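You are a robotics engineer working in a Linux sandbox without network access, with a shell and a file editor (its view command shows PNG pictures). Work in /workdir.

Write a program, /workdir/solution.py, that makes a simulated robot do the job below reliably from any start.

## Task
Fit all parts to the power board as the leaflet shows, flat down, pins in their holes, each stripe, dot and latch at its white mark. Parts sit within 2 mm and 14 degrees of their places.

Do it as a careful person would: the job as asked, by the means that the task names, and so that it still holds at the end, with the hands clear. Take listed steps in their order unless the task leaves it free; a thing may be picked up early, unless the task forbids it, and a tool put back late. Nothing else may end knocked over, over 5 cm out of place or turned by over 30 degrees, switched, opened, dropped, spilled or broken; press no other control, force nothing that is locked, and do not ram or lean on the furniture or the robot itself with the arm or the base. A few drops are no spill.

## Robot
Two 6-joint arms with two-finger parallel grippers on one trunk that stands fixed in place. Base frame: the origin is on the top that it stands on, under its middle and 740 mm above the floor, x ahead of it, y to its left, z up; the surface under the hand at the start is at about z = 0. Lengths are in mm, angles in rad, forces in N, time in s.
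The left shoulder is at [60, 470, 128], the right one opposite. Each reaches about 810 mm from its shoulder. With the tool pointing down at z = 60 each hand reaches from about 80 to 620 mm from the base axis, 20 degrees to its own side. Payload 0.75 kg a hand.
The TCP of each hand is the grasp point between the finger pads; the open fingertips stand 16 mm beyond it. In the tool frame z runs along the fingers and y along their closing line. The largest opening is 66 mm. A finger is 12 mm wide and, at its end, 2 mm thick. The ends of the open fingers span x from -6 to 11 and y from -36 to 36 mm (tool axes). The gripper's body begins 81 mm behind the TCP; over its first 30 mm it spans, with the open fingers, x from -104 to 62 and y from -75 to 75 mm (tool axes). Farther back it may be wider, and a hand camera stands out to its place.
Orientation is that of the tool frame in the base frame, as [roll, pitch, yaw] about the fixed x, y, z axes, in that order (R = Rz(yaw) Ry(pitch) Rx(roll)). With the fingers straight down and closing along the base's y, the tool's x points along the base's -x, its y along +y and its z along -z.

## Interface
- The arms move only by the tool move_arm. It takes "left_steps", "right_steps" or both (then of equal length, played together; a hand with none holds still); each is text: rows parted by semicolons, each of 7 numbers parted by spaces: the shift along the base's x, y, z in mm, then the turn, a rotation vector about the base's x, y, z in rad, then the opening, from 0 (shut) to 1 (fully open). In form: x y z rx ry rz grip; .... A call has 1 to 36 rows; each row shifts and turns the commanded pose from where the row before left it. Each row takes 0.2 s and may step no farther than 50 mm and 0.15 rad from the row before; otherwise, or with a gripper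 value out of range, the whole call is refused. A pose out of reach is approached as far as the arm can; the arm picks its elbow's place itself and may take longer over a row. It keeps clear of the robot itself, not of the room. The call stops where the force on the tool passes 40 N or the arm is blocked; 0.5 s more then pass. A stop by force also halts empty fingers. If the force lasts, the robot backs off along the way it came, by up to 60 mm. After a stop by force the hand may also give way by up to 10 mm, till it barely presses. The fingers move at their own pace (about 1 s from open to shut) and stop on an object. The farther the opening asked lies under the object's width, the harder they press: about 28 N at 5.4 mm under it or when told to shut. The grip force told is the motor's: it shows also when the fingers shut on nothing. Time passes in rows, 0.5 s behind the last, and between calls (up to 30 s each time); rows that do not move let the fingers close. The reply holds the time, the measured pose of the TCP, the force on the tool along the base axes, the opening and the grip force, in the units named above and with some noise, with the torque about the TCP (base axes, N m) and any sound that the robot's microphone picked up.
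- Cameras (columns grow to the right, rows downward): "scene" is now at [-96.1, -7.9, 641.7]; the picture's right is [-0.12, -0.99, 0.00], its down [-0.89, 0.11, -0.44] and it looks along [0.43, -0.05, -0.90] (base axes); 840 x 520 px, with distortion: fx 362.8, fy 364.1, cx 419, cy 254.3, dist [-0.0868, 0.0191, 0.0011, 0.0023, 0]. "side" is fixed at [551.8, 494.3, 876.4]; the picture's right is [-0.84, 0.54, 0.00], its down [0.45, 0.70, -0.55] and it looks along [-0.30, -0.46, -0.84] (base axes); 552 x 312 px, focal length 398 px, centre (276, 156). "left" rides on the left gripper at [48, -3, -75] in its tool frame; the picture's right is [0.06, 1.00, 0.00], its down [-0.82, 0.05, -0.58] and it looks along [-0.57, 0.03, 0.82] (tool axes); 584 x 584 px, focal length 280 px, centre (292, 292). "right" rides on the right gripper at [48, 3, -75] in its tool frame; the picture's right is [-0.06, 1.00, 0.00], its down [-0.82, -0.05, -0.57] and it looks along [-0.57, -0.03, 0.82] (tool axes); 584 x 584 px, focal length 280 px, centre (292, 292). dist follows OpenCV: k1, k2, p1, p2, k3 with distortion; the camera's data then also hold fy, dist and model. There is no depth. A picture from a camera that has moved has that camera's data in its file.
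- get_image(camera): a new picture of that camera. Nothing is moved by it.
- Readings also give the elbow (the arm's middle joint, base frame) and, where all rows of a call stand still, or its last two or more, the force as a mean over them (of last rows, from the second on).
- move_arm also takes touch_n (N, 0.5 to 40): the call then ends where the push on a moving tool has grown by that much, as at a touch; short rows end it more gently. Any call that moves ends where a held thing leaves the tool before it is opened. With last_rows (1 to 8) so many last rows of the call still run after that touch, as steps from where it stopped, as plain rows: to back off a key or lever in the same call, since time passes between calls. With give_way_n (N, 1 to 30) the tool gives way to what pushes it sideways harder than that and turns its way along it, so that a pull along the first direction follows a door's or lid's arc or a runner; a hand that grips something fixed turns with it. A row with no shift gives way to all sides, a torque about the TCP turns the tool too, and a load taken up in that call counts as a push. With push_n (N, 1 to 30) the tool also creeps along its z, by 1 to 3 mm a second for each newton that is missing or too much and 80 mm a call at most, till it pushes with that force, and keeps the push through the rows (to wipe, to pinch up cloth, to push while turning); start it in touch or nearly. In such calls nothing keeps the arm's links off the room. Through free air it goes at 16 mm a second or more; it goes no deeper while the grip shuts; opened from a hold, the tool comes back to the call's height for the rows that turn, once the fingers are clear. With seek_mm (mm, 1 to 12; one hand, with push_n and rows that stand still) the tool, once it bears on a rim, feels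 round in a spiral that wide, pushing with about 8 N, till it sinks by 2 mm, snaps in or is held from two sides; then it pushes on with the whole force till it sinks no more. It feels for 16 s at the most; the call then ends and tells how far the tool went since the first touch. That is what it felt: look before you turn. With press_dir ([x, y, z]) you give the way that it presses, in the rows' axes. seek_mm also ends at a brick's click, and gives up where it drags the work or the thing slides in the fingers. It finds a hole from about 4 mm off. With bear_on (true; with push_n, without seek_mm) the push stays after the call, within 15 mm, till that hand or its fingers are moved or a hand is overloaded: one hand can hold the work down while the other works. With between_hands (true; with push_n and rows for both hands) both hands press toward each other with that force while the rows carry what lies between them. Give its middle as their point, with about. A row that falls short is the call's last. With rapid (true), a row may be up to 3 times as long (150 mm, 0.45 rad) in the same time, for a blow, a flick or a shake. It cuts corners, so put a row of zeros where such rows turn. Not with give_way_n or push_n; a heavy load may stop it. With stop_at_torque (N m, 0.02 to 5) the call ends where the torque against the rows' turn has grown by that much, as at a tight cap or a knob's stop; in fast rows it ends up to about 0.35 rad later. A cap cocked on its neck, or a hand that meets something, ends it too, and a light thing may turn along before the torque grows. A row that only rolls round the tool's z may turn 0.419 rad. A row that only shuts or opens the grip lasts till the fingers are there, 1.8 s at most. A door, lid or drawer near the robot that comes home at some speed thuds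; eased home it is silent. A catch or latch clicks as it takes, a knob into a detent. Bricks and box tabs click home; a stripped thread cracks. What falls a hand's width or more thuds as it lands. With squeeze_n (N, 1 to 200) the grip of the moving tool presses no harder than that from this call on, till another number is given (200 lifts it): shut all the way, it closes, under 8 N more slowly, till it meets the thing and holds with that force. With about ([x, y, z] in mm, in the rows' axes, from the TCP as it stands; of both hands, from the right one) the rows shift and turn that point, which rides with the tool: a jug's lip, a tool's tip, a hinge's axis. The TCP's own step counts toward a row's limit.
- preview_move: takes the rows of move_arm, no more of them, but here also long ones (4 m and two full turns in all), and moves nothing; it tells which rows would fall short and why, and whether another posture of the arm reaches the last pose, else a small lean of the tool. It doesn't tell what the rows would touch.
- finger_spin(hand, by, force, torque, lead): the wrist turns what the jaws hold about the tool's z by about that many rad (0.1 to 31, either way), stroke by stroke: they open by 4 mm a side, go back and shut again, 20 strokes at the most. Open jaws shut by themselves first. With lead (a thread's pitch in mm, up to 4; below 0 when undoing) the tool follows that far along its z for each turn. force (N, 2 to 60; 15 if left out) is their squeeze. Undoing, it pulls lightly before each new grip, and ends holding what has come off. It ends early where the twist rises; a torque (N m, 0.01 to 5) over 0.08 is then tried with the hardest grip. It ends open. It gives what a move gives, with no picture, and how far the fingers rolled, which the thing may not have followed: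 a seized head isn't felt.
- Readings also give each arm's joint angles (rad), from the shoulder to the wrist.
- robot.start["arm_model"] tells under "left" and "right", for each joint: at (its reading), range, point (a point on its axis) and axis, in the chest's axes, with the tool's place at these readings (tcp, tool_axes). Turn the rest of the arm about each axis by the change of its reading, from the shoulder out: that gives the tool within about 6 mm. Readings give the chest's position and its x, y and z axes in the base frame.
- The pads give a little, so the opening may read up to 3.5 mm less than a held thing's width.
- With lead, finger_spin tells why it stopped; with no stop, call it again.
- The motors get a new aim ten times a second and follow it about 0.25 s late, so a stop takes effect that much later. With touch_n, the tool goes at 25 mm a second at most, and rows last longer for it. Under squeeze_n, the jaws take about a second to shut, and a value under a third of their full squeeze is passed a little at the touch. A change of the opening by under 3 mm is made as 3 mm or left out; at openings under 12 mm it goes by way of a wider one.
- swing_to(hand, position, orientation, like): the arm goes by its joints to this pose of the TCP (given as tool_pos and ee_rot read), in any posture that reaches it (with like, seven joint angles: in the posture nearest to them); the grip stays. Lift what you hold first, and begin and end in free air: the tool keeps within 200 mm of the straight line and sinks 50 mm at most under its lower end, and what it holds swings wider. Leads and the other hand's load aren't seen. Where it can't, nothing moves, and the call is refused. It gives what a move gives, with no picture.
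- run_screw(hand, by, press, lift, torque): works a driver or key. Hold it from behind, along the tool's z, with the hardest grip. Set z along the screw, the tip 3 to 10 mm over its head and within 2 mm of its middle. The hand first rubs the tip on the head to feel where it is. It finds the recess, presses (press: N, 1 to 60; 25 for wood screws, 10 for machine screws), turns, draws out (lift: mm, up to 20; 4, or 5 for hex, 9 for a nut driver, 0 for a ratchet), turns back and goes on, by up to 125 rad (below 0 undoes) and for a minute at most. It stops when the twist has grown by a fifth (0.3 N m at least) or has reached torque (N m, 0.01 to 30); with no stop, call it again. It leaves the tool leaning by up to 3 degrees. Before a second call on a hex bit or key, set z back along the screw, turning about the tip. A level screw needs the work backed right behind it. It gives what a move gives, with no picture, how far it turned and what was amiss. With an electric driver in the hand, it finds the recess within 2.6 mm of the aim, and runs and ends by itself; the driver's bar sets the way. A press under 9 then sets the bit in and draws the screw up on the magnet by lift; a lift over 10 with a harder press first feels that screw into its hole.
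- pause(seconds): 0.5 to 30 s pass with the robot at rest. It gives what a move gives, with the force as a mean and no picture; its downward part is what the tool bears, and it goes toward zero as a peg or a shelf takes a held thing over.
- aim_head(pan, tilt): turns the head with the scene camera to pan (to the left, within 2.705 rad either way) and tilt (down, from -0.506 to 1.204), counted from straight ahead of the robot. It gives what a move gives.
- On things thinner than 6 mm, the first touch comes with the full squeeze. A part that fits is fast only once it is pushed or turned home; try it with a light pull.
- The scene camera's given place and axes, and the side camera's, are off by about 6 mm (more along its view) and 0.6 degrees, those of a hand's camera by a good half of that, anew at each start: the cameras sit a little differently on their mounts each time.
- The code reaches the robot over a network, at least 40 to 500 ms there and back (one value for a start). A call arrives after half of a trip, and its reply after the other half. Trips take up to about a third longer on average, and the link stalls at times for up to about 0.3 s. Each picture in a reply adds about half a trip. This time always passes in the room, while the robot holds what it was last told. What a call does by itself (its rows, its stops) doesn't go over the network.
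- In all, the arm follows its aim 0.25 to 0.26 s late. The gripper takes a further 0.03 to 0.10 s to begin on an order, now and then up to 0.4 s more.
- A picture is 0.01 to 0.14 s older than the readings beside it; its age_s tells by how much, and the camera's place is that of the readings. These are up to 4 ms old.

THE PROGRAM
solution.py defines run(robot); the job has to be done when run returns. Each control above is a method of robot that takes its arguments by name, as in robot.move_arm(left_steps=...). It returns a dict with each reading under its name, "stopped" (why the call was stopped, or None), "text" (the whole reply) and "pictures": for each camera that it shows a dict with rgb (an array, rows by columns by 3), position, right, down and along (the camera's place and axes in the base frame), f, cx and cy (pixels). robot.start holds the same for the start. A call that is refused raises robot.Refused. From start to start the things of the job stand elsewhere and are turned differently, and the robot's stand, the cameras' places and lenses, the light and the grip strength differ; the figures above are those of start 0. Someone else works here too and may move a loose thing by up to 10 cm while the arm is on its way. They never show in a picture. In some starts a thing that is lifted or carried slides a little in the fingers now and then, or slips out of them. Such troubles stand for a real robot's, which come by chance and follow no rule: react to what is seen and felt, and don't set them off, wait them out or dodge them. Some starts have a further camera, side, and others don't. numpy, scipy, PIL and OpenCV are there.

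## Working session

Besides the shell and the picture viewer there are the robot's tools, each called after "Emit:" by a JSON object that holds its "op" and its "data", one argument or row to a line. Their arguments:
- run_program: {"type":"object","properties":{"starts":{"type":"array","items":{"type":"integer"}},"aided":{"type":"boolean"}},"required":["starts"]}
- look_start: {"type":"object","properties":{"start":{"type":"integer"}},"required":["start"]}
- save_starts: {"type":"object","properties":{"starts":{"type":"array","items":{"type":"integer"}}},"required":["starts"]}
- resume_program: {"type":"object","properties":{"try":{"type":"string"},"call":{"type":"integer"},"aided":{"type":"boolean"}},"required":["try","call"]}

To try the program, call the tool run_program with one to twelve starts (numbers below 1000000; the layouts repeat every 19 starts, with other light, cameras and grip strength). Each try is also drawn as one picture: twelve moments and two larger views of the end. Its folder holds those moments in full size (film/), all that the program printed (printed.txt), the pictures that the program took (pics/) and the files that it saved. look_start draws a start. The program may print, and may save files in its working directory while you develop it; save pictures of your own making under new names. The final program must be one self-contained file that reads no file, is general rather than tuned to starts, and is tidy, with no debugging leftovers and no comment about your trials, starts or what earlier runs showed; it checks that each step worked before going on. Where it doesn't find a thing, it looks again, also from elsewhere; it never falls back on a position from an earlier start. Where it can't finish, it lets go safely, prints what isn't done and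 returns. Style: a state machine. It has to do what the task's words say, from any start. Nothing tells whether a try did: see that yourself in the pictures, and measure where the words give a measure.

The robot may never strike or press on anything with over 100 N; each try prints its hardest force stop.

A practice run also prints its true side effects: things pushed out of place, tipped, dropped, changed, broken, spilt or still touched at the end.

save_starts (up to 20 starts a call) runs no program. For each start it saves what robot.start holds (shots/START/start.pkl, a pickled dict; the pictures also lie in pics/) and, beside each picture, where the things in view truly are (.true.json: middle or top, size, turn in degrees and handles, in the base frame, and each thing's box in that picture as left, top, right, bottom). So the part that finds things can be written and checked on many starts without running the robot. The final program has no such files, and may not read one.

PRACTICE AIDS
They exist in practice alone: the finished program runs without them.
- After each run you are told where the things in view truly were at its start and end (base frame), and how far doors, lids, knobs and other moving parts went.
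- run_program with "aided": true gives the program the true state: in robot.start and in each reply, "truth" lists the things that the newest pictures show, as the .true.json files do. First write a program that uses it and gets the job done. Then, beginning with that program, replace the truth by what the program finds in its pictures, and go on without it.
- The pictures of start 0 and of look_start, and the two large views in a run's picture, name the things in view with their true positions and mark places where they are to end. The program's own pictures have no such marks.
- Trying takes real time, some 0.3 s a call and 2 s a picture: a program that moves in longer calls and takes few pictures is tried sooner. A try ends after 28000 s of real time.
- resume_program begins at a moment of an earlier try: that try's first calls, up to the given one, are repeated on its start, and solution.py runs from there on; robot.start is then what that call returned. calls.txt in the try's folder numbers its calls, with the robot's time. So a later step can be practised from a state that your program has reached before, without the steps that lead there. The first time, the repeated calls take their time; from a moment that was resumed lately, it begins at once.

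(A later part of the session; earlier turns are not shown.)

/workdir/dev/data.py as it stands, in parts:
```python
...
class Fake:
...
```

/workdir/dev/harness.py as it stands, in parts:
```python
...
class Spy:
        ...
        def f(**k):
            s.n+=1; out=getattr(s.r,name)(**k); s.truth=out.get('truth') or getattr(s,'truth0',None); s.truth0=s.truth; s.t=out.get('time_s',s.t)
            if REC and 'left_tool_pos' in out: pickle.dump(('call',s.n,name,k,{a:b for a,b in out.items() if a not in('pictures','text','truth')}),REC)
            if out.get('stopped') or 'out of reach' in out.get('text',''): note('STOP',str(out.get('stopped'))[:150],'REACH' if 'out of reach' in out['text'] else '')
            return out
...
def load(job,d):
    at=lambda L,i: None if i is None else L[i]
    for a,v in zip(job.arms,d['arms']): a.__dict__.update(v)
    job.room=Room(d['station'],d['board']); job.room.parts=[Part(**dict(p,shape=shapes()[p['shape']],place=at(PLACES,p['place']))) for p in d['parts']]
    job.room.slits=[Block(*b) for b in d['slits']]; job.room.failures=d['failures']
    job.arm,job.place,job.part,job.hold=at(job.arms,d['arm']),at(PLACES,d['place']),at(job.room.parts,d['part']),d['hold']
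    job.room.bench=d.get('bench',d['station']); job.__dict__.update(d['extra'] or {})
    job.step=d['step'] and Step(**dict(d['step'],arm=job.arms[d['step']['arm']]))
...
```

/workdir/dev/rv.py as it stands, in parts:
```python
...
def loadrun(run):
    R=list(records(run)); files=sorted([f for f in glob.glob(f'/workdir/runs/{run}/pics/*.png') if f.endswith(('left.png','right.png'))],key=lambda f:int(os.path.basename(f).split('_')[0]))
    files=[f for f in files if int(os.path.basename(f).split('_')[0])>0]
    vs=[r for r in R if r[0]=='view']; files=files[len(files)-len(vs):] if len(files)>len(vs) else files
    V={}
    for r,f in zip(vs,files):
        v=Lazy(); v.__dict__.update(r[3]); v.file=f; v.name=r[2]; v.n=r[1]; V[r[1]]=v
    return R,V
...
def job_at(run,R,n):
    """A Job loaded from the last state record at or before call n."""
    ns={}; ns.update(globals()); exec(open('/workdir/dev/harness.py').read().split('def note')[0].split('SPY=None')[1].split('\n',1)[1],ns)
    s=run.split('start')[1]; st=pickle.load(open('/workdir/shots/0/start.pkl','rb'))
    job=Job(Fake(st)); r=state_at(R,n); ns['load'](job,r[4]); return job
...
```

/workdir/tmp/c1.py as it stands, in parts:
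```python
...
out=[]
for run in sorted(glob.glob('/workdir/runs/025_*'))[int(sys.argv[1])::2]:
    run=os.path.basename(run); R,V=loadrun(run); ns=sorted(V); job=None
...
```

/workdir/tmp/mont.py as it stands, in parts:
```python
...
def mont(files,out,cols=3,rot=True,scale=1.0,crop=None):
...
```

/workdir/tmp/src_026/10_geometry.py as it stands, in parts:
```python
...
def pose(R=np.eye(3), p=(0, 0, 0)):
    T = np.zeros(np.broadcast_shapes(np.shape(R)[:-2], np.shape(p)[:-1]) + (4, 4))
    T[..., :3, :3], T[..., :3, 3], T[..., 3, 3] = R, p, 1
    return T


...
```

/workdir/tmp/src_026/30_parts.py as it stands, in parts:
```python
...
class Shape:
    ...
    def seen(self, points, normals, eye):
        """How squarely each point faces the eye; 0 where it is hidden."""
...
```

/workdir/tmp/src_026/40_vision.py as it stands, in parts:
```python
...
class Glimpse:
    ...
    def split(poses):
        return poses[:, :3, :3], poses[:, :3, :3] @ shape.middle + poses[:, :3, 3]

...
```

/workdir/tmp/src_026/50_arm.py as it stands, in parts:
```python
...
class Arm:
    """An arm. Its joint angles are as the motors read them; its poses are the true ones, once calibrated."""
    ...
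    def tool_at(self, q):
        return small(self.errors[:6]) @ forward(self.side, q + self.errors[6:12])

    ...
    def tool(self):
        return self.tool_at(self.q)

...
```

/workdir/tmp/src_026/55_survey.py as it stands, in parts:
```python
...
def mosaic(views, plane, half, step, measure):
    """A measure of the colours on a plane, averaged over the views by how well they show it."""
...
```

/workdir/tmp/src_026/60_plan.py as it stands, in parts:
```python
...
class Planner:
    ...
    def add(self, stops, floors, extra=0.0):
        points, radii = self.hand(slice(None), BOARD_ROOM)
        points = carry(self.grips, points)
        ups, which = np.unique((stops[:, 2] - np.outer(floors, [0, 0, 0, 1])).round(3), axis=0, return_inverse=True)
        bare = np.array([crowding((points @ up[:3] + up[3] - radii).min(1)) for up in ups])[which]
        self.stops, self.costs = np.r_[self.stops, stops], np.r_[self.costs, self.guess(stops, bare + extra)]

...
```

View /workdir/tmp/a.png

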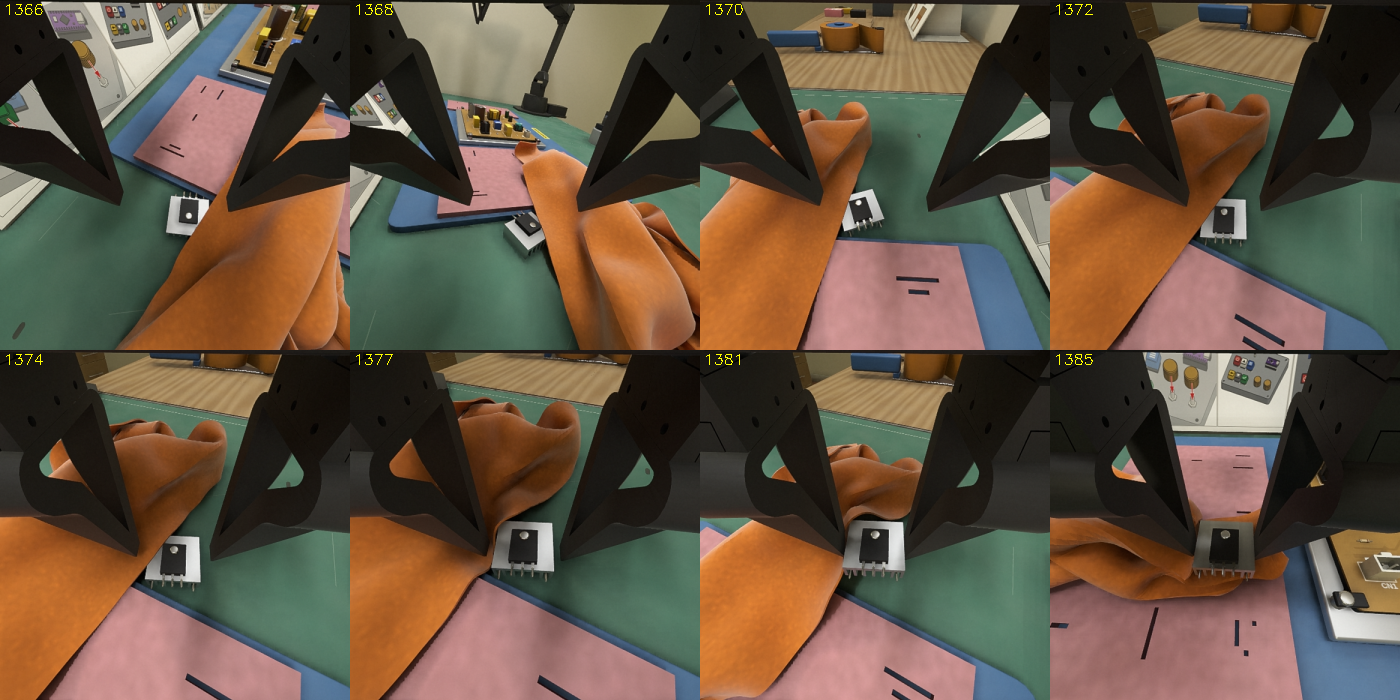

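```bash
cd /workdir/dev; export PYTHONPATH=.:$PYTHONPATH; grep -E "D1" ../runs/026_start50/out.txt | head -1;  awk '$1>=1270 && $1<=1335' ../runs/026_start50/out.txt | grep -v -E " lifted| board|slip\?" | cut -c1-170 | head -60
```

```text
1328 == examine D1 t=2191 cpu=144 real=4004
1270  sight q 3.5 [-0.5 -0.1 -0.   1.9  3.6  0.2]
1272  sight q 3.6 [ 0.5  0.  -0.  -4.5 -8.2 -1.6]
1275  arrived [-1.  -0.2  1. ] [0.  0.1 0.2] dz -1.4 [ 0.7 -3.   1.7]
1276  sight q 3.5 [-0.   1.3  0.   3.8  6.7  1.1]
1277  shut 23.4 of 24.7 33.4
1277 == draw_out C1 t=2114 cpu=140 real=3841
1278  draw 8.4 [ 0.  -1.1 -5.2] 23.4
1278 == lift C1 t=2116 cpu=140 real=3854
1280  hold q 3.3 [ 0.3 -0.2  0.3  1.8 -0.5  1.7] open 23.4
1280 == carry C1 t=2117 cpu=141 real=3861
1280 carry cost 4.4 rest 1 [429.7 144.5  14. ]
1281 == stand C1 t=2124 cpu=141 real=3868
1282  hold q 1.7 [-0.   0.2  0.  -0.5 -0.6 -0.3] open 23.4
1282  miss [-0.4  1.3 38.4  0.2  0.2  0.7] [ 4.  -8.5 -2.8]
1284  hold q 1.1 [-0.   0.2  0.  -0.4 -0.5 -0.2] open 23.4
1284  miss [ 0.3  0.8 16.4 -0.1  0.  -0.3] [ 0.1 -1.2  3.1]
1286  hold q 1.2 [-0.1  0.2 -0.   0.1 -0.8  0.3] open 23.4
1286  miss [-0.8  1.3  6.6  0.7 -0.1 -0.7] [-2.6  3.6  2. ]
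1289  hold q 1.2 [-0.   0.2  0.   0.2 -0.6  0.4] open 23.4
1289  miss [ 0.5 -2.4 -0.   0.7  0.1 -0.9] [-6.6  4.1  7.5]
1289 in after 0 0 [0. 0. 0.]
1292  opened 2.7 [-0.4 -0.2 -0.9] [-0.9  1.7 -0.5] [-0.   0.2 -0.4 -0.5  0.5 -0. ]
1294 == choose C1 t=2139 cpu=141 real=3910
1294 == examine C1 t=2139 cpu=141 real=3910
1300 examined bulk capacitor q 2.6 tilt 1 [430.  141.1  31.9] moved [-0.5 -0.1 -0.2] 6
1300 == grasp C1 t=2152 cpu=142 real=3926
1300 plan left cost 0.5 final open 35.5 closing [0.9 0.5 0. ] tilt 10
1302  sight q 2.6 [ 0.3 -0.  -0.  -0.   0.   4.5]
1304  sight q 2.8 [-0.   0.1 -0.   0.   0.1 -0. ]
1306  arrived [-0.3  0.4 -0.3] [ 0.1 -0.1 -0.4] dz 0.3 [ 0.8 -1.3  2.1]
1307  sight q 2.9 [-0.3  0.1  0.  -0.   0.   0.2]
1308  shut 23.4 of 24.7 32.6
1308 == draw_out C1 t=2164 cpu=143 real=3941
1309  draw 6.7 [ 0.  -0.5 -4.8] 23.4
1309 == lift C1 t=2166 cpu=143 real=3948
1311  hold q 3.0 [-0.1  0.1 -0.1  0.1  0.3  0.2] open 23.4
1311 == carry C1 t=2167 cpu=143 real=3951
1311 carry cost 0.5 final [402.7 -20.6  24. ]
1312 == insert C1 t=2172 cpu=143 real=3955
1313  hold q 1.9 [ 0.1  0.   0.1  0.2  0.4 -0. ] open 23.4
1313  miss [-2.4  1.6 40.6  0.5  0.3  0.1] [-8.6 12.6 -2.3]
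1315  hold q 1.3 [ 0.1 -0.1  0.1  0.3  0.4  0.3] open 23.4
1315  miss [ 0.7 -0.3 15.6 -0.1  0.1 -0.2] [ 0.6 -2.2  3.6]
1317  hold q 1.4 [ 0.1 -0.   0.1  0.2  0.3  0.1] open 23.4
1317  miss [ 0.5 -0.3  7.4 -0.   0.1  0. ] [ 1.7 -2.3  3.2]
1320  hold q 1.3 [ 0.1 -0.   0.1 -0.1  0.7  0.2] open 23.4
1320  miss [-0.3  0.2 -0.4  0.5  0.  -0. ] [ 5.  -6.1  7.9]
1320 in after 0 0 [0. 0. 0.]
1323  opened 3.6 [ 0.1 -0.1  1.2] [ 0.5 -0.7 -0.1] [-0.1  0.1 -0.1  0.1 -0.3  0. ]
1325 == check C1 t=2186 cpu=144 real=3996
1328 CHECK C1 q 1.9 tight 1.9 [-0.4  0.1  0.   0.  -0.  -4.1] [-0.5  0.1  0.1  0.2 -0.2 -4.1]
1328 == choose C1 t=2191 cpu=144 real=4004
1328 == examine D1 t=2191 cpu=144 real=4004
1335 examined heat sink q 3.1 tilt 1 [ 449.4 -217.6   29.4] moved [-0.5  1.5 -0.2] 1
1335 == grasp D1 t=2208 cpu=146 real=4024
1335 plan right cost 0.0 final open 29.2 closing [-0. -1.  0.] tilt 1
```

```bash
cd /workdir/dev; export PYTHONPATH=.:$PYTHONPATH; awk '$1>=1225 && $1<=1272' ../runs/026_start50/out.txt | grep -v -E " lifted| board|slip\?" | cut -c1-170 | head -60;  python3 rv.py 026_start50 half 1238 1240 1242 1244 1247 1251 1255 1264 1268 1276 1280 1296
```

```text
1227  opened 2.3 [0.  0.3 0.5] [-2.5 -3.6 -2.4] [ 0.   0.  -1.   0.5  1.  -0. ]
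1229 == check C5 t=2014 cpu=136 real=3447
1232 CHECK C5 q 3.0 tight 3.0 [-0.2 -0.6  0.  -0.  -0.   1.6] [-0.2 -0.7  0.2 -0.4 -0.1  1.2]
1232 == choose C5 t=2018 cpu=136 real=3454
1232 == examine C1 t=2018 cpu=136 real=3454
1239 examined bulk capacitor q 3.3 tilt 86 [477.7 322.2  12.6] moved [ 0.3  0.2 -0.3] 3
1239 == grasp C1 t=2039 cpu=137 real=3480
1239 plan left cost 8.2 rest 0 open 35.6 closing [0.7 0.7 0. ] tilt 19
1241  sight q 3.5 [ 0.3 -0.3  0.  -0.3 -5.  -0.9]
1243  sight q 3.5 [ 0.3 -0.2  0.  -0.2 -2.4  0.9]
1245  arrived [ 0.3  1.  -0.8] [ 0.3 -0.4 -0.5] dz 0.9 [ 0.5 -0.7  3.9]
1246  sight q 3.4 [-0.7  0.4 -0.   0.  -0.2 -0.1]
1247  shut 24.2 of 24.7 33.3
1247 == draw_out C1 t=2057 cpu=138 real=3539
1248  draw 9.2 [ 0.3 -1.3 -4.9] 24.2
1248 == lift C1 t=2059 cpu=138 real=3552
1250  hold q 2.6 [-0.4  0.5 -0.2 -0.6  1.5  0. ] open 24.2
1250 == carry C1 t=2061 cpu=138 real=3571
1250 carry cost 7.9 rest 0 [318.1 174.8  26.3]
1251 == set_down C1 t=2068 cpu=139 real=3633
1252  hold q 2.9 [-0.1  0.2 -0.1  2.4  0.5  0.3] open 24.2
1252  miss [-2.  -0.4 38.2 -0.7 -2.4  0.3] [ 6.3 -7.  -2. ]
1254  hold q 2.9 [-0.6  0.2 -0.3  2.   2.   0.2] open 24.2
1254  miss [ 2.6 -0.5 14.7 -1.9  0.3  0.1] [-5.3  4.6  1.8]
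1256  down [ 3.4 -3.7  3.5 -1.1  1.2  0. ] [ 0.7 -0.1  9.6]
1258  opened 3.0 [ 0.4 -0.7  0.8] [-0.6  0.7 -1. ] [ 0.2  0.2 -0.3  0.1  0.7  0. ]
1260 == choose C1 t=2079 cpu=139 real=3738
1260 == examine C1 t=2079 cpu=139 real=3738
1267 examined bulk capacitor q 3.4 tilt 99 [309.6 154.6  29.5] moved [-10.1   0.9   0.2] 48
1267 == grasp C1 t=2096 cpu=140 real=3778
1268 plan left cost 5.8 rest 1 open 35.6 closing [-1.  -0.3  0. ] tilt 49
1270  sight q 3.5 [-0.5 -0.1 -0.   1.9  3.6  0.2]
1272  sight q 3.6 [ 0.5  0.  -0.  -4.5 -8.2 -1.6]
```

View /workdir/tmp/a.png

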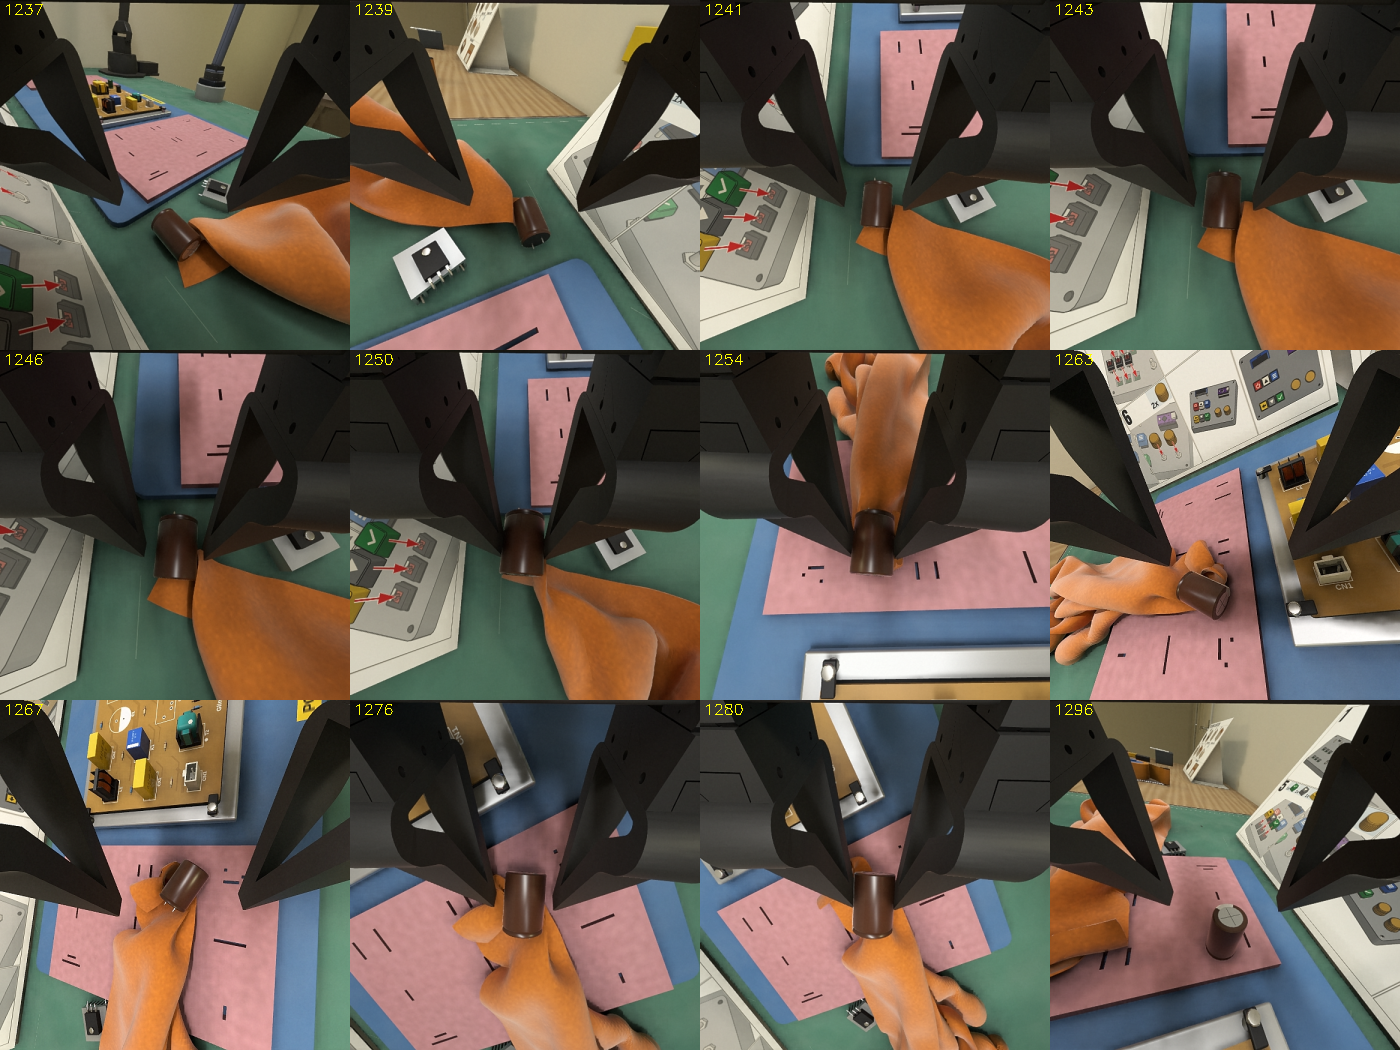

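```bash
cd /workdir/dev; export PYTHONPATH=.:$PYTHONPATH; cat > ../tmp/g1.py <<'E'
from rv import *
ims=[]; seen=set()
for run in sorted(glob.glob('/workdir/runs/026_*'))+sorted(glob.glob('/workdir/runs/025_*'))+sorted(glob.glob('/workdir/runs/022_*')):
    run=os.path.basename(run); s=int(run.split('start')[1]); R,V=loadrun(run); st=[r for r in R if r[0]=='state']
    if not st or s%19 in seen: continue
    seen.add(s%19); d=st[0][4]; S=d['station']; vs=[v for n,v in V.items() if n<=st[0][1] and v.name=='left']
    a=Arm(Fake(pickle.load(open('/workdir/shots/0/start.pkl','rb'))),'left'); a.__dict__.update(d['arms'][0])
    for v in vs: v.tool=a.tool_at(v.q); v.pose=v.tool@a.mount
    pl=S@pose(p=(0,390,4)); half=np.array([190,110]); im=np.stack([mosaic(vs,pl,half,1.0,lambda f:f[...,k]) for k in (2,1,0)],-1).clip(0,255).astype(np.uint8)
    im=np.ascontiguousarray(im); cv2.rectangle(im,(40,110),(340,230),(255,255,0)); im=np.ascontiguousarray(im[::-1]); cv2.putText(im,'%d L%d'%(s,s%19),(2,12),0,.5,(0,255,255)); ims.append((s%19,im))
mont([im for _,im in sorted(ims,key=lambda x:x[0])],'/workdir/tmp/a.png',4,False)
E
python3 ../tmp/g1.py
```

```text
(no output)
```

View /workdir/tmp/a.png

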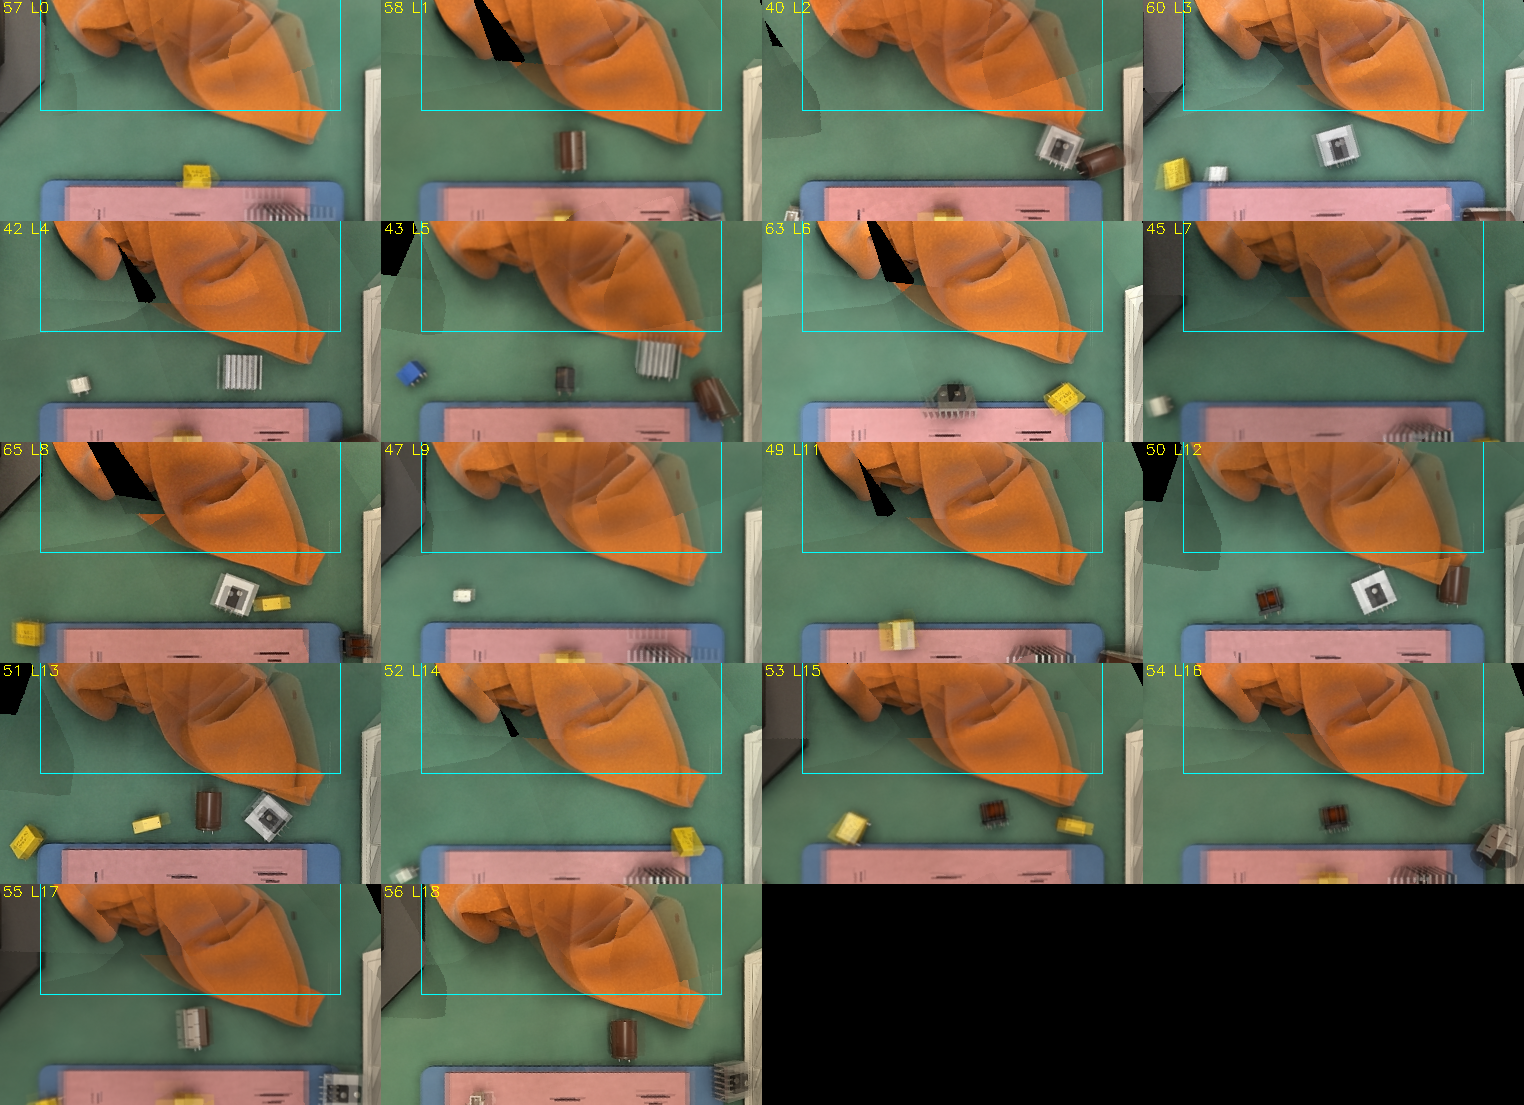

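```bash
cd /workdir/dev; export PYTHONPATH=.:$PYTHONPATH; cat > ../tmp/g2.py <<'E'
import glob,re,collections,numpy as np
S=collections.defaultdict(list)
for f in sorted(glob.glob('/workdir/runs/02[56]_start*/out.txt')):
    for l in open(f):
        if ' == ' in l: lab=l.split()[3]
        if ' shut ' in l:
            w=l.split(); S[(lab[:2] if lab[:2] not in('C2','C3','C4','C5') else 'Cs').replace('D1','Q1'),round(float(w[4]))].append((round(float(w[2])-float(w[4]),1),f.split('/')[-2][-2:]+':'+w[0]))
for k,v in sorted(S.items()):
    d=np.array([x for x,_ in v]); m=np.median(d); print(k,len(v),'med',m,np.percentile(d,[5,95]).round(1),[x for x in v if x[0]>m+.45][:8])
E
python3 ../tmp/g2.py; awk '$1>=1590' ../runs/026_start52/out.txt | grep -v -E " lifted| board|slip\?| hold| sight| draw" | cut -c1-130 | head -100
```

```text
('C1', 24) 8 med -1.05 [-1.3 -1. ] []
('C1', 25) 43 med -1.2 [-1.4 -1. ] [(-0.5, '50:1247')]
('C1', 40) 2 med -4.800000000000001 [-5.2 -4.4] []
('CN', 12) 44 med -0.9 [-1.1 -0.7] []
('CN', 16) 35 med -1.0 [-1.1 -0.9] []
('CN', 17) 1 med -5.1 [-5.1 -5.1] []
('CN', 18) 1 med -6.2 [-6.2 -6.2] []
('CN', 20) 35 med -1.0 [-1.3 -0.9] []
('CN', 26) 41 med -0.9 [-1.1 -0.8] [(-0.3, '57:153')]
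('CX', 11) 23 med -0.9 [-1.  -0.9] []
('CX', 24) 6 med -4.7 [-4.9 -0.6] [(-0.5, '45:521'), (-0.8, '46:698')]
('CX', 26) 73 med -0.9 [-1.1 -0.7] []
('Cs', 13) 184 med -1.0 [-1.3 -0.8] []
('Cs', 25) 17 med -1.0 [-5.1 -0.6] [(-0.4, '58:1386')]
('Cs', 26) 14 med -1.65 [-4.  -1.2] []
('K1', 16) 15 med -1.3 [-1.3 -1.2] []
('K1', 19) 16 med -0.7 [-0.9 -0.6] []
('L1', 17) 13 med -1.4 [-1.4 -1.2] []
('L1', 22) 20 med -0.95 [-1.1 -0.9] []
('L2', 12) 60 med -0.6 [-0.9 -0.4] []
('L2', 20) 14 med -0.6 [-4.4 -0.3] []
('Q1', 18) 38 med -1.9 [-2.  -1.7] [(-1.4, '45:1550'), (-1.4, '65:1742')]
('Q1', 34) 43 med -1.1 [-1.3 -0.9] [(-0.1, '43:1533'), (0.3, '50:1378')]
('Q1', 36) 1 med -1.0 [-1. -1.] []
('T1', 30) 20 med -0.8 [-0.9 -0.8] []
('T1', 32) 11 med -1.0 [-1.1 -0.8] []
('T2', 20) 27 med -1.0 [-1.3 -0.8] []
1592  arrived [ 1.1 -0.8  0.1] [-0.1 -0.  -0.3] dz -0.3 [ 0.9 -0.8  3.8]
1594  shut 23.5 of 24.7 24.8
1595 == lift C1 t=2878 cpu=160 real=6040
1597 == carry C1 t=2880 cpu=160 real=6043
1597 carry cost 7.9 rest 0 [318.  172.   26.3]
1598 == set_down C1 t=2885 cpu=161 real=6051
1599  miss [ 0.5  1.4 41.3  0.  -0.2 -0.4] [ 7.3 -4.4 -1.8]
1601  miss [-1.  -0.6 15.  -0.1 -0.8 -0. ] [ 1.3 -0.3  4.1]
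1603  down [-1.2 -2.1 -0.4  0.1  0.4 -0.2] [-5.9  5.   7.8]
1605  opened 2.2 [0.5 0.1 0.2] [-3.   1.3 -1. ] [-0.5  0.3 -0.7 -0.5  0.7 -0. ]
1607 == choose C1 t=2895 cpu=161 real=6073
1607 == examine C1 t=2895 cpu=161 real=6073
1614 examined bulk capacitor q 2.9 tilt 90 [311.4 153.9  25.7] moved [ 0.5  1.3 -0. ] 25
1614 == grasp C1 t=2914 cpu=162 real=6092
1614 plan right cost 4.7 rest 1 open 35.7 closing [0.8 0.6 0. ] tilt 40
1621  arrived [ 0.1 -0.6 -0.2] [-0.1 -0.   0.2] dz 0.1 [0.2 2.3 2.2]
1623  shut 23.5 of 24.7 25.2
1624 == lift C1 t=2927 cpu=162 real=6114
1626 == carry C1 t=2928 cpu=163 real=6117
1626 carry cost 4.2 rest 1 [ 269.  -328.3   14. ]
1627 == stand C1 t=2934 cpu=163 real=6124
1628  miss [ 1.5 -0.5 39.4 -0.2 -1.3  1.4] [-6.7 -4.1  1.8]
1630  miss [ 1.1 -0.7 17.7 -0.2 -0.2 -1.2] [2.3 1.  3.1]
1632  miss [ 1.1  0.1  8.5 -0.2 -0.1 -1. ] [1.9 0.9 2.7]
1635  miss [ 0.1  0.3  3.5 -0.2 -0.2 -1. ] [2.9 2.7 5.4]
1637  miss [ 0.1 -1.   3.6 -0.2 -0.  -1. ] [6.8 6.1 4.5]
1637 trial failed
1639  miss [ 1.5 -1.2 38.3  0.4 -0.5 -0.5] [-0.6 -0.1 -5.5]
1641  miss [-0.  -1.3 14.4 -0.  -0.3 -0.1] [4.1 1.1 2.7]
1643  miss [-1.  -0.1  7.6 -0.2 -0.  -0.5] [ 0.9 -0.6  3.5]
1646  miss [-1.8 -0.5  3.7 -0.6  0.7 -0.4] [-6.9 -4.6  4.8]
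1648  miss [ 1.6  0.9  3.6 -0.5  0.5 -0.2] [-9.8 -3.9  6.7]
1648 trial failed
1650  miss [ 4.4  2.2 34.4  0.1  0.1 -0.4] [-1.4 -1.6 -5.1]
1652  miss [ 0.7 -0.5 14.1 -0.6  0.2  0.2] [1.5 1.  3.3]
1654  miss [-1.4 -1.8  8.6 -0.7  0.2  0.3] [3.2 2.  3.5]
1657  miss [-2.2 -1.8  4.  -1.1  0.9 -0.5] [-7.  -6.3  4.5]
1659  miss [ 1.5  1.   3.5 -1.1  0.7  0.5] [-7.  -7.   3.9]
1659 trial failed
1661  miss [ 1.9  2.3 32.7 -0.8  0.1  1. ] [-1.5 -0.7 -5.8]
1663  miss [ 0.1  0.2 15.4 -0.3  0.3 -0. ] [1.7 2.5 2.4]
1665  miss [-0.9 -0.2  7.8 -0.7  1.2 -0.2] [-5.9 -5.8  1.5]
1668  miss [ 0.8  1.2  3.5 -0.6  1.2 -0. ] [-9.  -4.9  3.8]
1670  miss [-0.9 -0.5  3.7 -0.8  1.4 -0. ] [6.3 5.6 4.6]
1670 trial failed
1672  miss [ 0.9  0.4 37.8  0.2  0.4 -6.3] [-1.  -0.1 -6.2]
1674  miss [ 0.2 -0.8 15.3 -0.   0.1 -0.2] [2.3 1.3 2.6]
1676  miss [ 0.3 -0.8  8.7 -0.1  0.3 -0.2] [ 0.2 -0.2  1.8]
1679  miss [ 1.6 -0.9  3.8  0.1  0.3 -0. ] [-0.2  1.   4. ]
1681  miss [ 0.5 -0.9  3.7 -0.3  0.  -0.5] [4.3 0.4 5.3]
1681 trial failed
1683  miss [ 1.1  2.8 35.3  0.3 -0.4 13.5] [-1.2 -1.4 -5.5]
1685  miss [-0.7  1.4 14.9 -0.2  0.3  0.3] [2.2 2.1 2.6]
1687  miss [-0.9  0.8  8.9 -0.1  0.2  0.1] [1.6 1.4 3.3]
1690  miss [-1.8  0.8  3.6 -0.2  0.4 -0.2] [4.  1.5 4.4]
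1692  miss [ 0.2 -0.6  3.6 -0.4  0.9 -0.5] [-7.8 -3.8  3.8]
1692 trial failed
1693 SETBACK stand the pins did not drop in
1693 == recover C1 t=3005 cpu=165 real=6360
1695 == carry C1 t=3006 cpu=165 real=6362
1695 carry cost 5.8 rest 1 [347.8 195.8  14. ]
1696 == stand C1 t=3015 cpu=166 real=6371
1697  miss [-0.3 -3.8 36.6  0.1 -0.   0.3] [ -5.  -18.3   0. ]
1699  miss [-0.5  2.5 16.9  0.   0.1  0.2] [ -3.9 -18.9   0.3]
1701  miss [-1.1  0.9  3.7  0.1  0.  -0.1] [ 1.3 10.5  0.2]
1704  miss [-0.7  1.9  3.4  0.7 -0.4 -0. ] [ 1.8 12.7  6.6]
1706  miss [-1.   1.6  3.6  1.2 -0.5  0.1] [ 3.8 17.9  4.5]
1706 trial failed
1708  miss [ 3.3 -0.5 38.   1.1 -0.2 -0.1] [-0.5 -1.9 -4.5]
1710  miss [ 2.7  0.2 24.7  1.3 -0.7 -0.8] [1.6 3.9 2.8]
1712  miss [-1.   0.   6.8  1.1 -0.7 -0.6] [1.1 3.9 2.7]
1715  miss [-1.2  1.1  3.5  1.1 -0.9 -0.4] [-1.6 -7.   4.8]
1717  miss [-0.8  1.6  3.5  1.2 -1.  -0.2] [-2.  -4.9  5.3]
1717 trial failed
1719  miss [ 2.6  0.6 33.7  1.1 -0.5 -0.5] [-0.3 -1.3 -5. ]
1721  miss [-0.5 -0.6 18.1  0.3 -0.1  0.7] [-0.1  4.9  2.7]
1723  miss [ 3.5 -1.7  3.7 -0.4  0.   0.3] [ -4.3 -14.5   2.7]
1726  miss [ 5.1  1.9  3.8  0.3 -0.5 -0. ] [-1.6 -9.4  5.1]
1728  miss [ 4.2  1.   3.9  0.3 -1.   0.2] [3.3 4.2 5. ]
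1728 trial failed
1730  miss [-1.4  2.8 34.8  0.2 -0.3  0.2] [ 0.5 -3.9 -4.5]
1732  miss [-2.5 -0.1 17.3  0.   0.   0.7] [1.  5.3 1.8]
1734  miss [-0.3 -0.6  9.1  0.  -0.1  0.7] [0.1 3.5 2.4]
1737  miss [ 0.7 -0.7  3.7  0.2 -0.6 -0. ] [ 0.  -3.4  3.9]
1739  miss [ 0.2  0.4  3.7  0.1 -0.3  0.1] [ -3.3 -16.6   4.2]
1739 trial failed
1741  miss [-5.   3.3 30.7  0.2 -0.  -5.7] [-0.6 -2.5 -5. ]
1743  miss [-1.4  0.4 16.4  0.  -0.3 -0.4] [ 4.4 18.7 -2.4]
1745  miss [-0.9  1.5 15.6  0.6 -0.6 -0.5] [ 2.6 14.9 -1.1]
1748  miss [-0.1  0.2  4.8  1.8 -1.  -1. ] [2.8 8.2 1.1]
1750  miss [ 0.5  2.5  3.8  2.8 -1.5 -1. ] [-0.1  1.7  4.3]
1752  miss [-0.3  0.3  3.6  2.7 -1.8 -1. ] [ 4.4 14.8  5.1]
1752 trial failed
1754  miss [-2.7 -0.8 33.5  2.5 -1.2 12.5] [-0.7 -0.9 -5.2]
1756  miss [ 1.2 -0.4 14.5 -0.5  0.1  0.8] [ -3.7 -17.6   1. ]
1758  miss [ 1.5 -1.4  7.5 -0.3  0.1  0.2] [1.8 7.3 1. ]
1761  miss [ 1.3 -0.8  3.2 -0.3 -0.7  0.2] [ 4.1 13.1  4.2]
1763  miss [-2.6  1.5  3.8  0.4 -0.6  1.7] [0.2 2.7 4.8]
1763 trial failed
1764 SETBACK stand the pins did not drop in
```

```bash
cd /workdir/dev; export PYTHONPATH=.:$PYTHONPATH; for s in 52 58 60; do echo "-- $s"; grep -E "examined (bulk|drum)|SETBACK|== (stand|insert|set_down) (C1|L2)|carry cost|plan " ../runs/026_start$s/out.txt | awk '/bulk|drum/{p=1} /examined/ && !/bulk|drum/{p=0} p' | cut -c1-120 | head -60; done
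```

```text
-- 52
417 examined drum choke q 3.7 tilt 92 [ 227.2 -118.    14.1] moved [ 0.4 -0.1 -0.1] 7
417 plan right cost 18.4 rest 0 open 29.8 closing [-0.1  0.   1. ] tilt 4
428 carry cost 16.1 rest 0 [ 276.4 -280.5   20.1]
429 == set_down L2 t=628 cpu=77 real=1129
444 examined drum choke q 3.6 tilt 92 [ 283.  -283.2   20.3] moved [ 0.6 -0.1  0.4] 2
444 plan right cost 13.3 rest 1 open 23.2 closing [-1.  -0.2  0. ] tilt 48
455 carry cost 10.2 rest 1 [269.2 195.9  14. ]
456 == stand L2 t=668 cpu=81 real=1174
476 examined drum choke q 2.9 tilt 2 [269.3 196.   21.7] moved [-1.1 -0.5  0.9] 87
476 plan left cost 0.5 final open 23.2 closing [-0.1  1.   0. ] tilt 9
487 carry cost 0.5 final [309.  -65.2  24. ]
488 == insert L2 t=716 cpu=83 real=1229
514 plan left cost 0.1 final open 29.6 closing [ 1. -0.  0.] tilt 1
525 carry cost 0.0 final [364.9  20.7  24. ]
548 plan left cost 0.0 final open 27.8 closing [-0. -1.  0.] tilt 0
602 carry cost 0.0 final [399.   59.4  24. ]
660 plan right cost 9.6 rest 0 open 36.8 closing [-1.  0.  0.] tilt 13
671 carry cost 9.1 rest 0 [ 333.  -224.    19.4]
688 plan right cost 6.6 rest 1 open 36.8 closing [-1.  0.  0.] tilt 47
699 carry cost 4.3 rest 1 [ 441.2 -219.8   14. ]
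722 plan right cost 0.5 final open 21.8 closing [-0. -1.  0.] tilt 9
734 carry cost 0.4 final [349.4  60.3  24. ]
758 plan left cost 12.5 rest 0 open 32.8 closing [-0.  0.  1.] tilt 29
769 carry cost 10.7 rest 0 [273.  236.   19.4]
787 plan right cost 6.9 rest 1 open 36.8 closing [-1.  0.  0.] tilt 47
799 carry cost 4.4 rest 1 [ 441.2 -219.8   14. ]
819 plan right cost 0.5 final open 21.8 closing [-0. -1.  0.] tilt 10
831 carry cost 0.4 final [410.1  21.2  24. ]
855 plan left cost 0.6 final open 40.8 closing [-0. -1.  0.] tilt 10
866 carry cost 0.6 final [356.3 -64.9  24. ]
889 plan left cost 0.5 final open 31.0 closing [ 1. -0.  0.] tilt 10
902 carry cost 0.6 final [311.9  18.8  24. ]
928 plan right cost 0.0 final open 23.7 closing [1.  0.1 0. ] tilt 0
960 carry cost 0.0 final [ 409.4 -107.8   24. ]
1033 SETBACK insert the pins did not drop in
1035 carry cost 3.0 final [ 409.1 -107.7   24. ]
1094 plan right cost 0.0 final open 23.7 closing [ 0.8 -0.6  0. ] tilt 1
1126 carry cost 0.2 final [ 375.4 -108.    24. ]
1193 SETBACK insert the pins did not drop in
1195 carry cost 3.2 final [ 375.7 -108.5   24. ]
1260 SETBACK check it does not sit right
1299 plan right cost 10.8 rest -0 open 23.7 closing [-0.8 -0.6  0. ] tilt 1
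1310 carry cost inf final [ 375.6 -108.6   24. ]
1326 plan right cost 10.8 rest -0 open 23.6 closing [0.6 0.8 0. ] tilt 1
1338 carry cost 9.2 rest 0 [ 273.6 -244.6   20.3]
1354 plan right cost 5.6 rest 1 open 23.6 closing [-0.6 -0.8  0. ] tilt 46
1365 carry cost 3.5 rest 1 [ 269.  -328.3   14. ]
1385 plan right cost 0.0 final open 23.7 closing [0.1 1.  0. ] tilt 1
1396 carry cost 0.0 final [ 375.6 -108.6   24. ]
1421 plan right cost 11.1 rest -0 open 23.6 closing [ 1.  -0.2  0. ] tilt 16
1432 carry cost 9.1 rest 0 [ 273.7 -243.7   20.3]
1448 plan right cost 5.8 rest 1 open 23.6 closing [ 1.  -0.2  0. ] tilt 48
1460 carry cost 3.4 rest 1 [ 269.  -328.3   14. ]
1480 plan right cost 0.0 final open 23.6 closing [0.1 1.  0. ] tilt 1
1491 carry cost 0.0 final [ 341.3 -108.4   24. ]
1514 plan right cost 6.3 rest 1 open 23.6 closing [-1. -0.  0.] tilt 47
1527 carry cost 3.4 rest 1 [ 269.  -328.3   14. ]
1549 plan right cost 0.0 final open 23.7 closing [-0.8  0.6  0. ] tilt 1
1560 carry cost 0.0 final [ 307.2 -108.6   24. ]
1586 examined bulk capacitor q 3.3 tilt 109 [517.1 209.8  17.3] moved [-1.1  2.  -7.7] 38
-- 58
392 examined drum choke q 3.5 tilt 90 [243.7 -35.8  14.5] moved [-0.3  1.  -0.2] 4
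392 plan right cost 15.1 rest 1 open 23.2 closing [-1.  0.  0.] tilt 40
404 carry cost 10.8 rest 1 [ 445.1 -220.1   14. ]
405 == stand L2 t=587 cpu=65 real=1117
435 examined drum choke q 3.1 tilt 1 [ 445.2 -218.8   21.8] moved [-1.2  0.6  0.2] 69
435 plan right cost 0.0 final open 23.2 closing [ 1.  -0.3  0. ] tilt 1
446 carry cost 0.0 final [311.3 -65.3  24. ]
447 == insert L2 t=642 cpu=67 real=1187
513 SETBACK insert the pins did not drop in
515 carry cost 0.0 final [311.2 -65.6  24. ]
516 == insert L2 t=723 cpu=70 real=1325
586 SETBACK insert the pins did not drop in
588 carry cost 15.0 rest 1 [ 445.1 -220.1   14. ]
589 == stand L2 t=808 cpu=73 real=1494
621 examined drum choke q 3.1 tilt 1 [ 445.2 -220.8   21.9] moved [ 0.3 -0.6  0.2] 2
621 plan right cost 0.0 final open 23.2 closing [ 0.2 -1.   0. ] tilt 1
632 carry cost 0.0 final [311.5 -65.   24. ]
633 == insert L2 t=866 cpu=75 real=1590
699 SETBACK insert the pins did not drop in
701 carry cost 0.0 final [311.3 -65.2  24. ]
702 == insert L2 t=947 cpu=78 real=1734
768 SETBACK insert the pins did not drop in
770 carry cost 15.0 rest 1 [ 442.7 -328.1   14. ]
771 == stand L2 t=1028 cpu=81 real=1913
790 examined drum choke q 3.2 tilt 1 [ 442.9 -329.2   21.8] moved [ 0.2 -0.1  0.6] 84
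790 plan right cost 0.0 final open 23.2 closing [0.7 0.7 0. ] tilt 1
801 carry cost 0.0 final [311.7 -65.3  24. ]
802 == insert L2 t=1069 cpu=83 real=1979
825 plan left cost 0.3 final open 29.6 closing [-1.  0.  0.] tilt 1
836 carry cost 0.0 final [367.2  21.3  24. ]
859 plan left cost 0.0 final open 32.8 closing [ 1. -0.  0.] tilt 1
870 carry cost 0.0 final [401.1  60.4  24. ]
893 plan left cost 3.8 rest 1 open 36.8 closing [ 1. -0.  0.] tilt 24
904 carry cost 3.6 rest 1 [440.  253.3  14. ]
924 plan left cost 0.0 final open 36.8 closing [-1.  0.  0.] tilt 1
935 carry cost 0.0 final [352.9  60.   24. ]
958 plan left cost 0.0 final open 21.8 closing [-0. -1.  0.] tilt 0
970 carry cost 0.0 final [413.2  21.3  24. ]
993 plan left cost 3.0 rest 1 open 43.0 closing [ 1. -0.  0.] tilt 3
1004 carry cost 3.0 rest 1 [241.9  20.6  12. ]
1005 SETBACK carry stopped in row 5 (left hand): the held thing left the tool; the commanded pose is now the measured on
1050 plan left cost 8.8 rest 0 open 40.8 closing [-0. -1.  0.] tilt 0
1062 carry cost 8.8 rest 0 [303.  225.9  30. ]
1078 plan left cost 4.4 rest 1 open 40.8 closing [-0. -1.  0.] tilt 41
1089 carry cost 4.3 rest 1 [241.9  20.6  12. ]
1108 plan right cost 0.0 final open 40.8 closing [0. 1. 0.] tilt 0
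1119 carry cost 0.0 final [359.8 -64.9  24. ]
1143 plan left cost 0.0 final open 30.8 closing [0. 1. 0.] tilt 0
1201 carry cost 0.0 final [315.1  18.5  24. ]
1255 plan right cost 11.0 rest -0 open 23.6 closing [ 1.  -0.2  0. ] tilt 13
1266 carry cost inf final [ 411.9 -106.4   24. ]
1282 plan right cost 11.2 rest -0 open 35.8 closing [ 0.1 -0.  -1. ] tilt 4
1294 carry cost 8.8 rest -0 [ 277.  -241.5   20.3]
1310 plan right cost 5.9 rest 1 open 23.6 closing [-1.   0.2  0. ] tilt 46
1321 carry cost 3.5 rest 1 [ 273.  -327.8   14. ]
1341 plan right cost 0.0 final open 23.6 closing [ 0.2 -1.   0. ] tilt 1
1352 carry cost 0.0 final [ 411.9 -106.4   24. ]
1377 plan right cost 19.7 rest 0 open 31.0 closing [ 0.2 -0.1  1. ] tilt 21
1390 carry cost 9.2 rest 0 [ 254.9 -244.9   20.3]
1406 plan right cost 6.1 rest 1 open 23.6 closing [-0.2 -1.   0. ] tilt 46
-- 60
354 examined drum choke q 3.6 tilt 89 [177.3  35.6  14.5] moved [0.4 0.3 0.1] 1
354 plan right cost 12.8 rest 1 open 23.2 closing [1.  0.2 0. ] tilt 39
367 carry cost 11.1 rest 1 [ 216.2 -277.9   14. ]
369 == stand L2 t=608 cpu=74 real=1101
435 SETBACK stand the pins did not drop in
437 carry cost 11.9 rest 1 [ 216.1 -169.9   14. ]
438 == stand L2 t=690 cpu=76 real=1247
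506 SETBACK stand the pins did not drop in
508 carry cost 16.4 rest -0 [ 272.2 -164.9   20.1]
509 == set_down L2 t=780 cpu=79 real=1418
556 examined drum choke q 3.5 tilt 87 [ 279.4 -163.4   20.4] moved [-1.3  0.7  0.7] 58
556 plan right cost 12.0 rest 1 open 23.2 closing [-0.7  0.7  0. ] tilt 43
567 carry cost 10.5 rest 1 [ 215.9 -277.9   14. ]
568 == stand L2 t=879 cpu=86 real=1539
634 SETBACK stand the pins did not drop in
636 carry cost 12.0 rest 1 [ 215.7 -169.9   14. ]
637 == stand L2 t=962 cpu=88 real=1707
703 SETBACK stand the pins did not drop in
705 carry cost 15.9 rest 0 [ 272.1 -162.8   20.1]
706 == set_down L2 t=1047 cpu=90 real=1913
752 examined drum choke q 3.5 tilt 91 [ 293.9 -147.7   20.4] moved [14.1 14.6  0.5] 20
752 plan right cost 12.4 rest 1 open 23.2 closing [-0.5  0.9  0. ] tilt 47
764 carry cost 9.6 rest 1 [ 385.9 -277.6   14. ]
765 == stand L2 t=1146 cpu=97 real=2053
784 examined drum choke q 2.3 tilt 1 [ 386.6 -275.7   22.1] moved [ 0.2  0.1 -0.9] 61
784 plan right cost 0.0 final open 23.3 closing [1.  0.2 0. ] tilt 1
795 carry cost 0.0 final [255.7 -14.9  24. ]
796 == insert L2 t=1186 cpu=98 real=2122
821 plan left cost 0.0 final open 29.6 closing [ 1. -0.  0.] tilt 1
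843 carry cost 0.0 final [311.3  71.3  24. ]
900 plan left cost 0.0 final open 32.8 closing [ 1. -0.  0.] tilt 0
911 carry cost 0.0 final [345.8 111.1  24. ]
934 plan left cost 6.1 rest 1 open 36.8 closing [-1.  0.  0.] tilt 48
945 carry cost 3.6 rest 1 [385.6 303.5  14. ]
965 plan left cost 0.0 final open 36.8 closing [-1.  0.  0.] tilt 0
976 carry cost 0.0 final [297.8 110.5  24. ]
999 plan left cost 11.6 rest 0 open 35.5 closing [-0.1 -0.   1. ] tilt 16
1010 carry cost 8.2 rest 0 [221.  227.   19.4]
1025 plan left cost 5.4 rest 1 open 36.8 closing [ 1. -0.  0.] tilt 41
1036 carry cost 3.9 rest 1 [385.6 303.5  14. ]
1056 plan left cost 0.0 final open 36.8 closing [-1.  0.  0.] tilt 1
1067 carry cost 0.0 final [357.9  71.9  24. ]
1105 plan right cost 0.2 final open 40.8 closing [0. 1. 0.] tilt 0
1116 carry cost 0.0 final [304.  -14.5  24. ]
1139 plan right cost 0.2 final open 31.0 closing [-1.  0.  0.] tilt 1
1150 carry cost 0.2 final [259.7  69.8  24. ]
1175 plan right cost 0.0 final open 23.6 closing [-0.5 -0.9  0. ] tilt 1
1207 carry cost 0.1 final [357.4 -57.2  24. ]
1262 plan right cost 0.0 final open 23.7 closing [-0.9  0.3  0. ] tilt 1
1292 carry cost 0.0 final [321.6 -58.4  24. ]
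1347 plan right cost 6.8 rest 1 open 23.6 closing [-1.  0.  0.] tilt 44
1358 carry cost 4.0 rest 1 [ 213.4 -278.6   14. ]
1378 plan right cost 0.0 final open 23.6 closing [ 0.1 -1.   0. ] tilt 1
1389 carry cost 0.1 final [287.  -58.8  24. ]
1406 SETBACK check it does not sit right
1413 plan right cost 11.1 rest -0 open 23.7 closing [-0.1 -1.   0. ] tilt 16
1424 carry cost 9.8 rest -0 [ 277.3 -175.1   20.3]
1441 plan left cost 6.7 rest 1 open 23.6 closing [0.2 1.  0. ] tilt 41
1452 carry cost 9.2 rest 0 [350.8 222.2  20.3]
1468 plan left cost 6.8 rest 1 open 23.7 closing [0.2 1.  0. ] tilt 42
```

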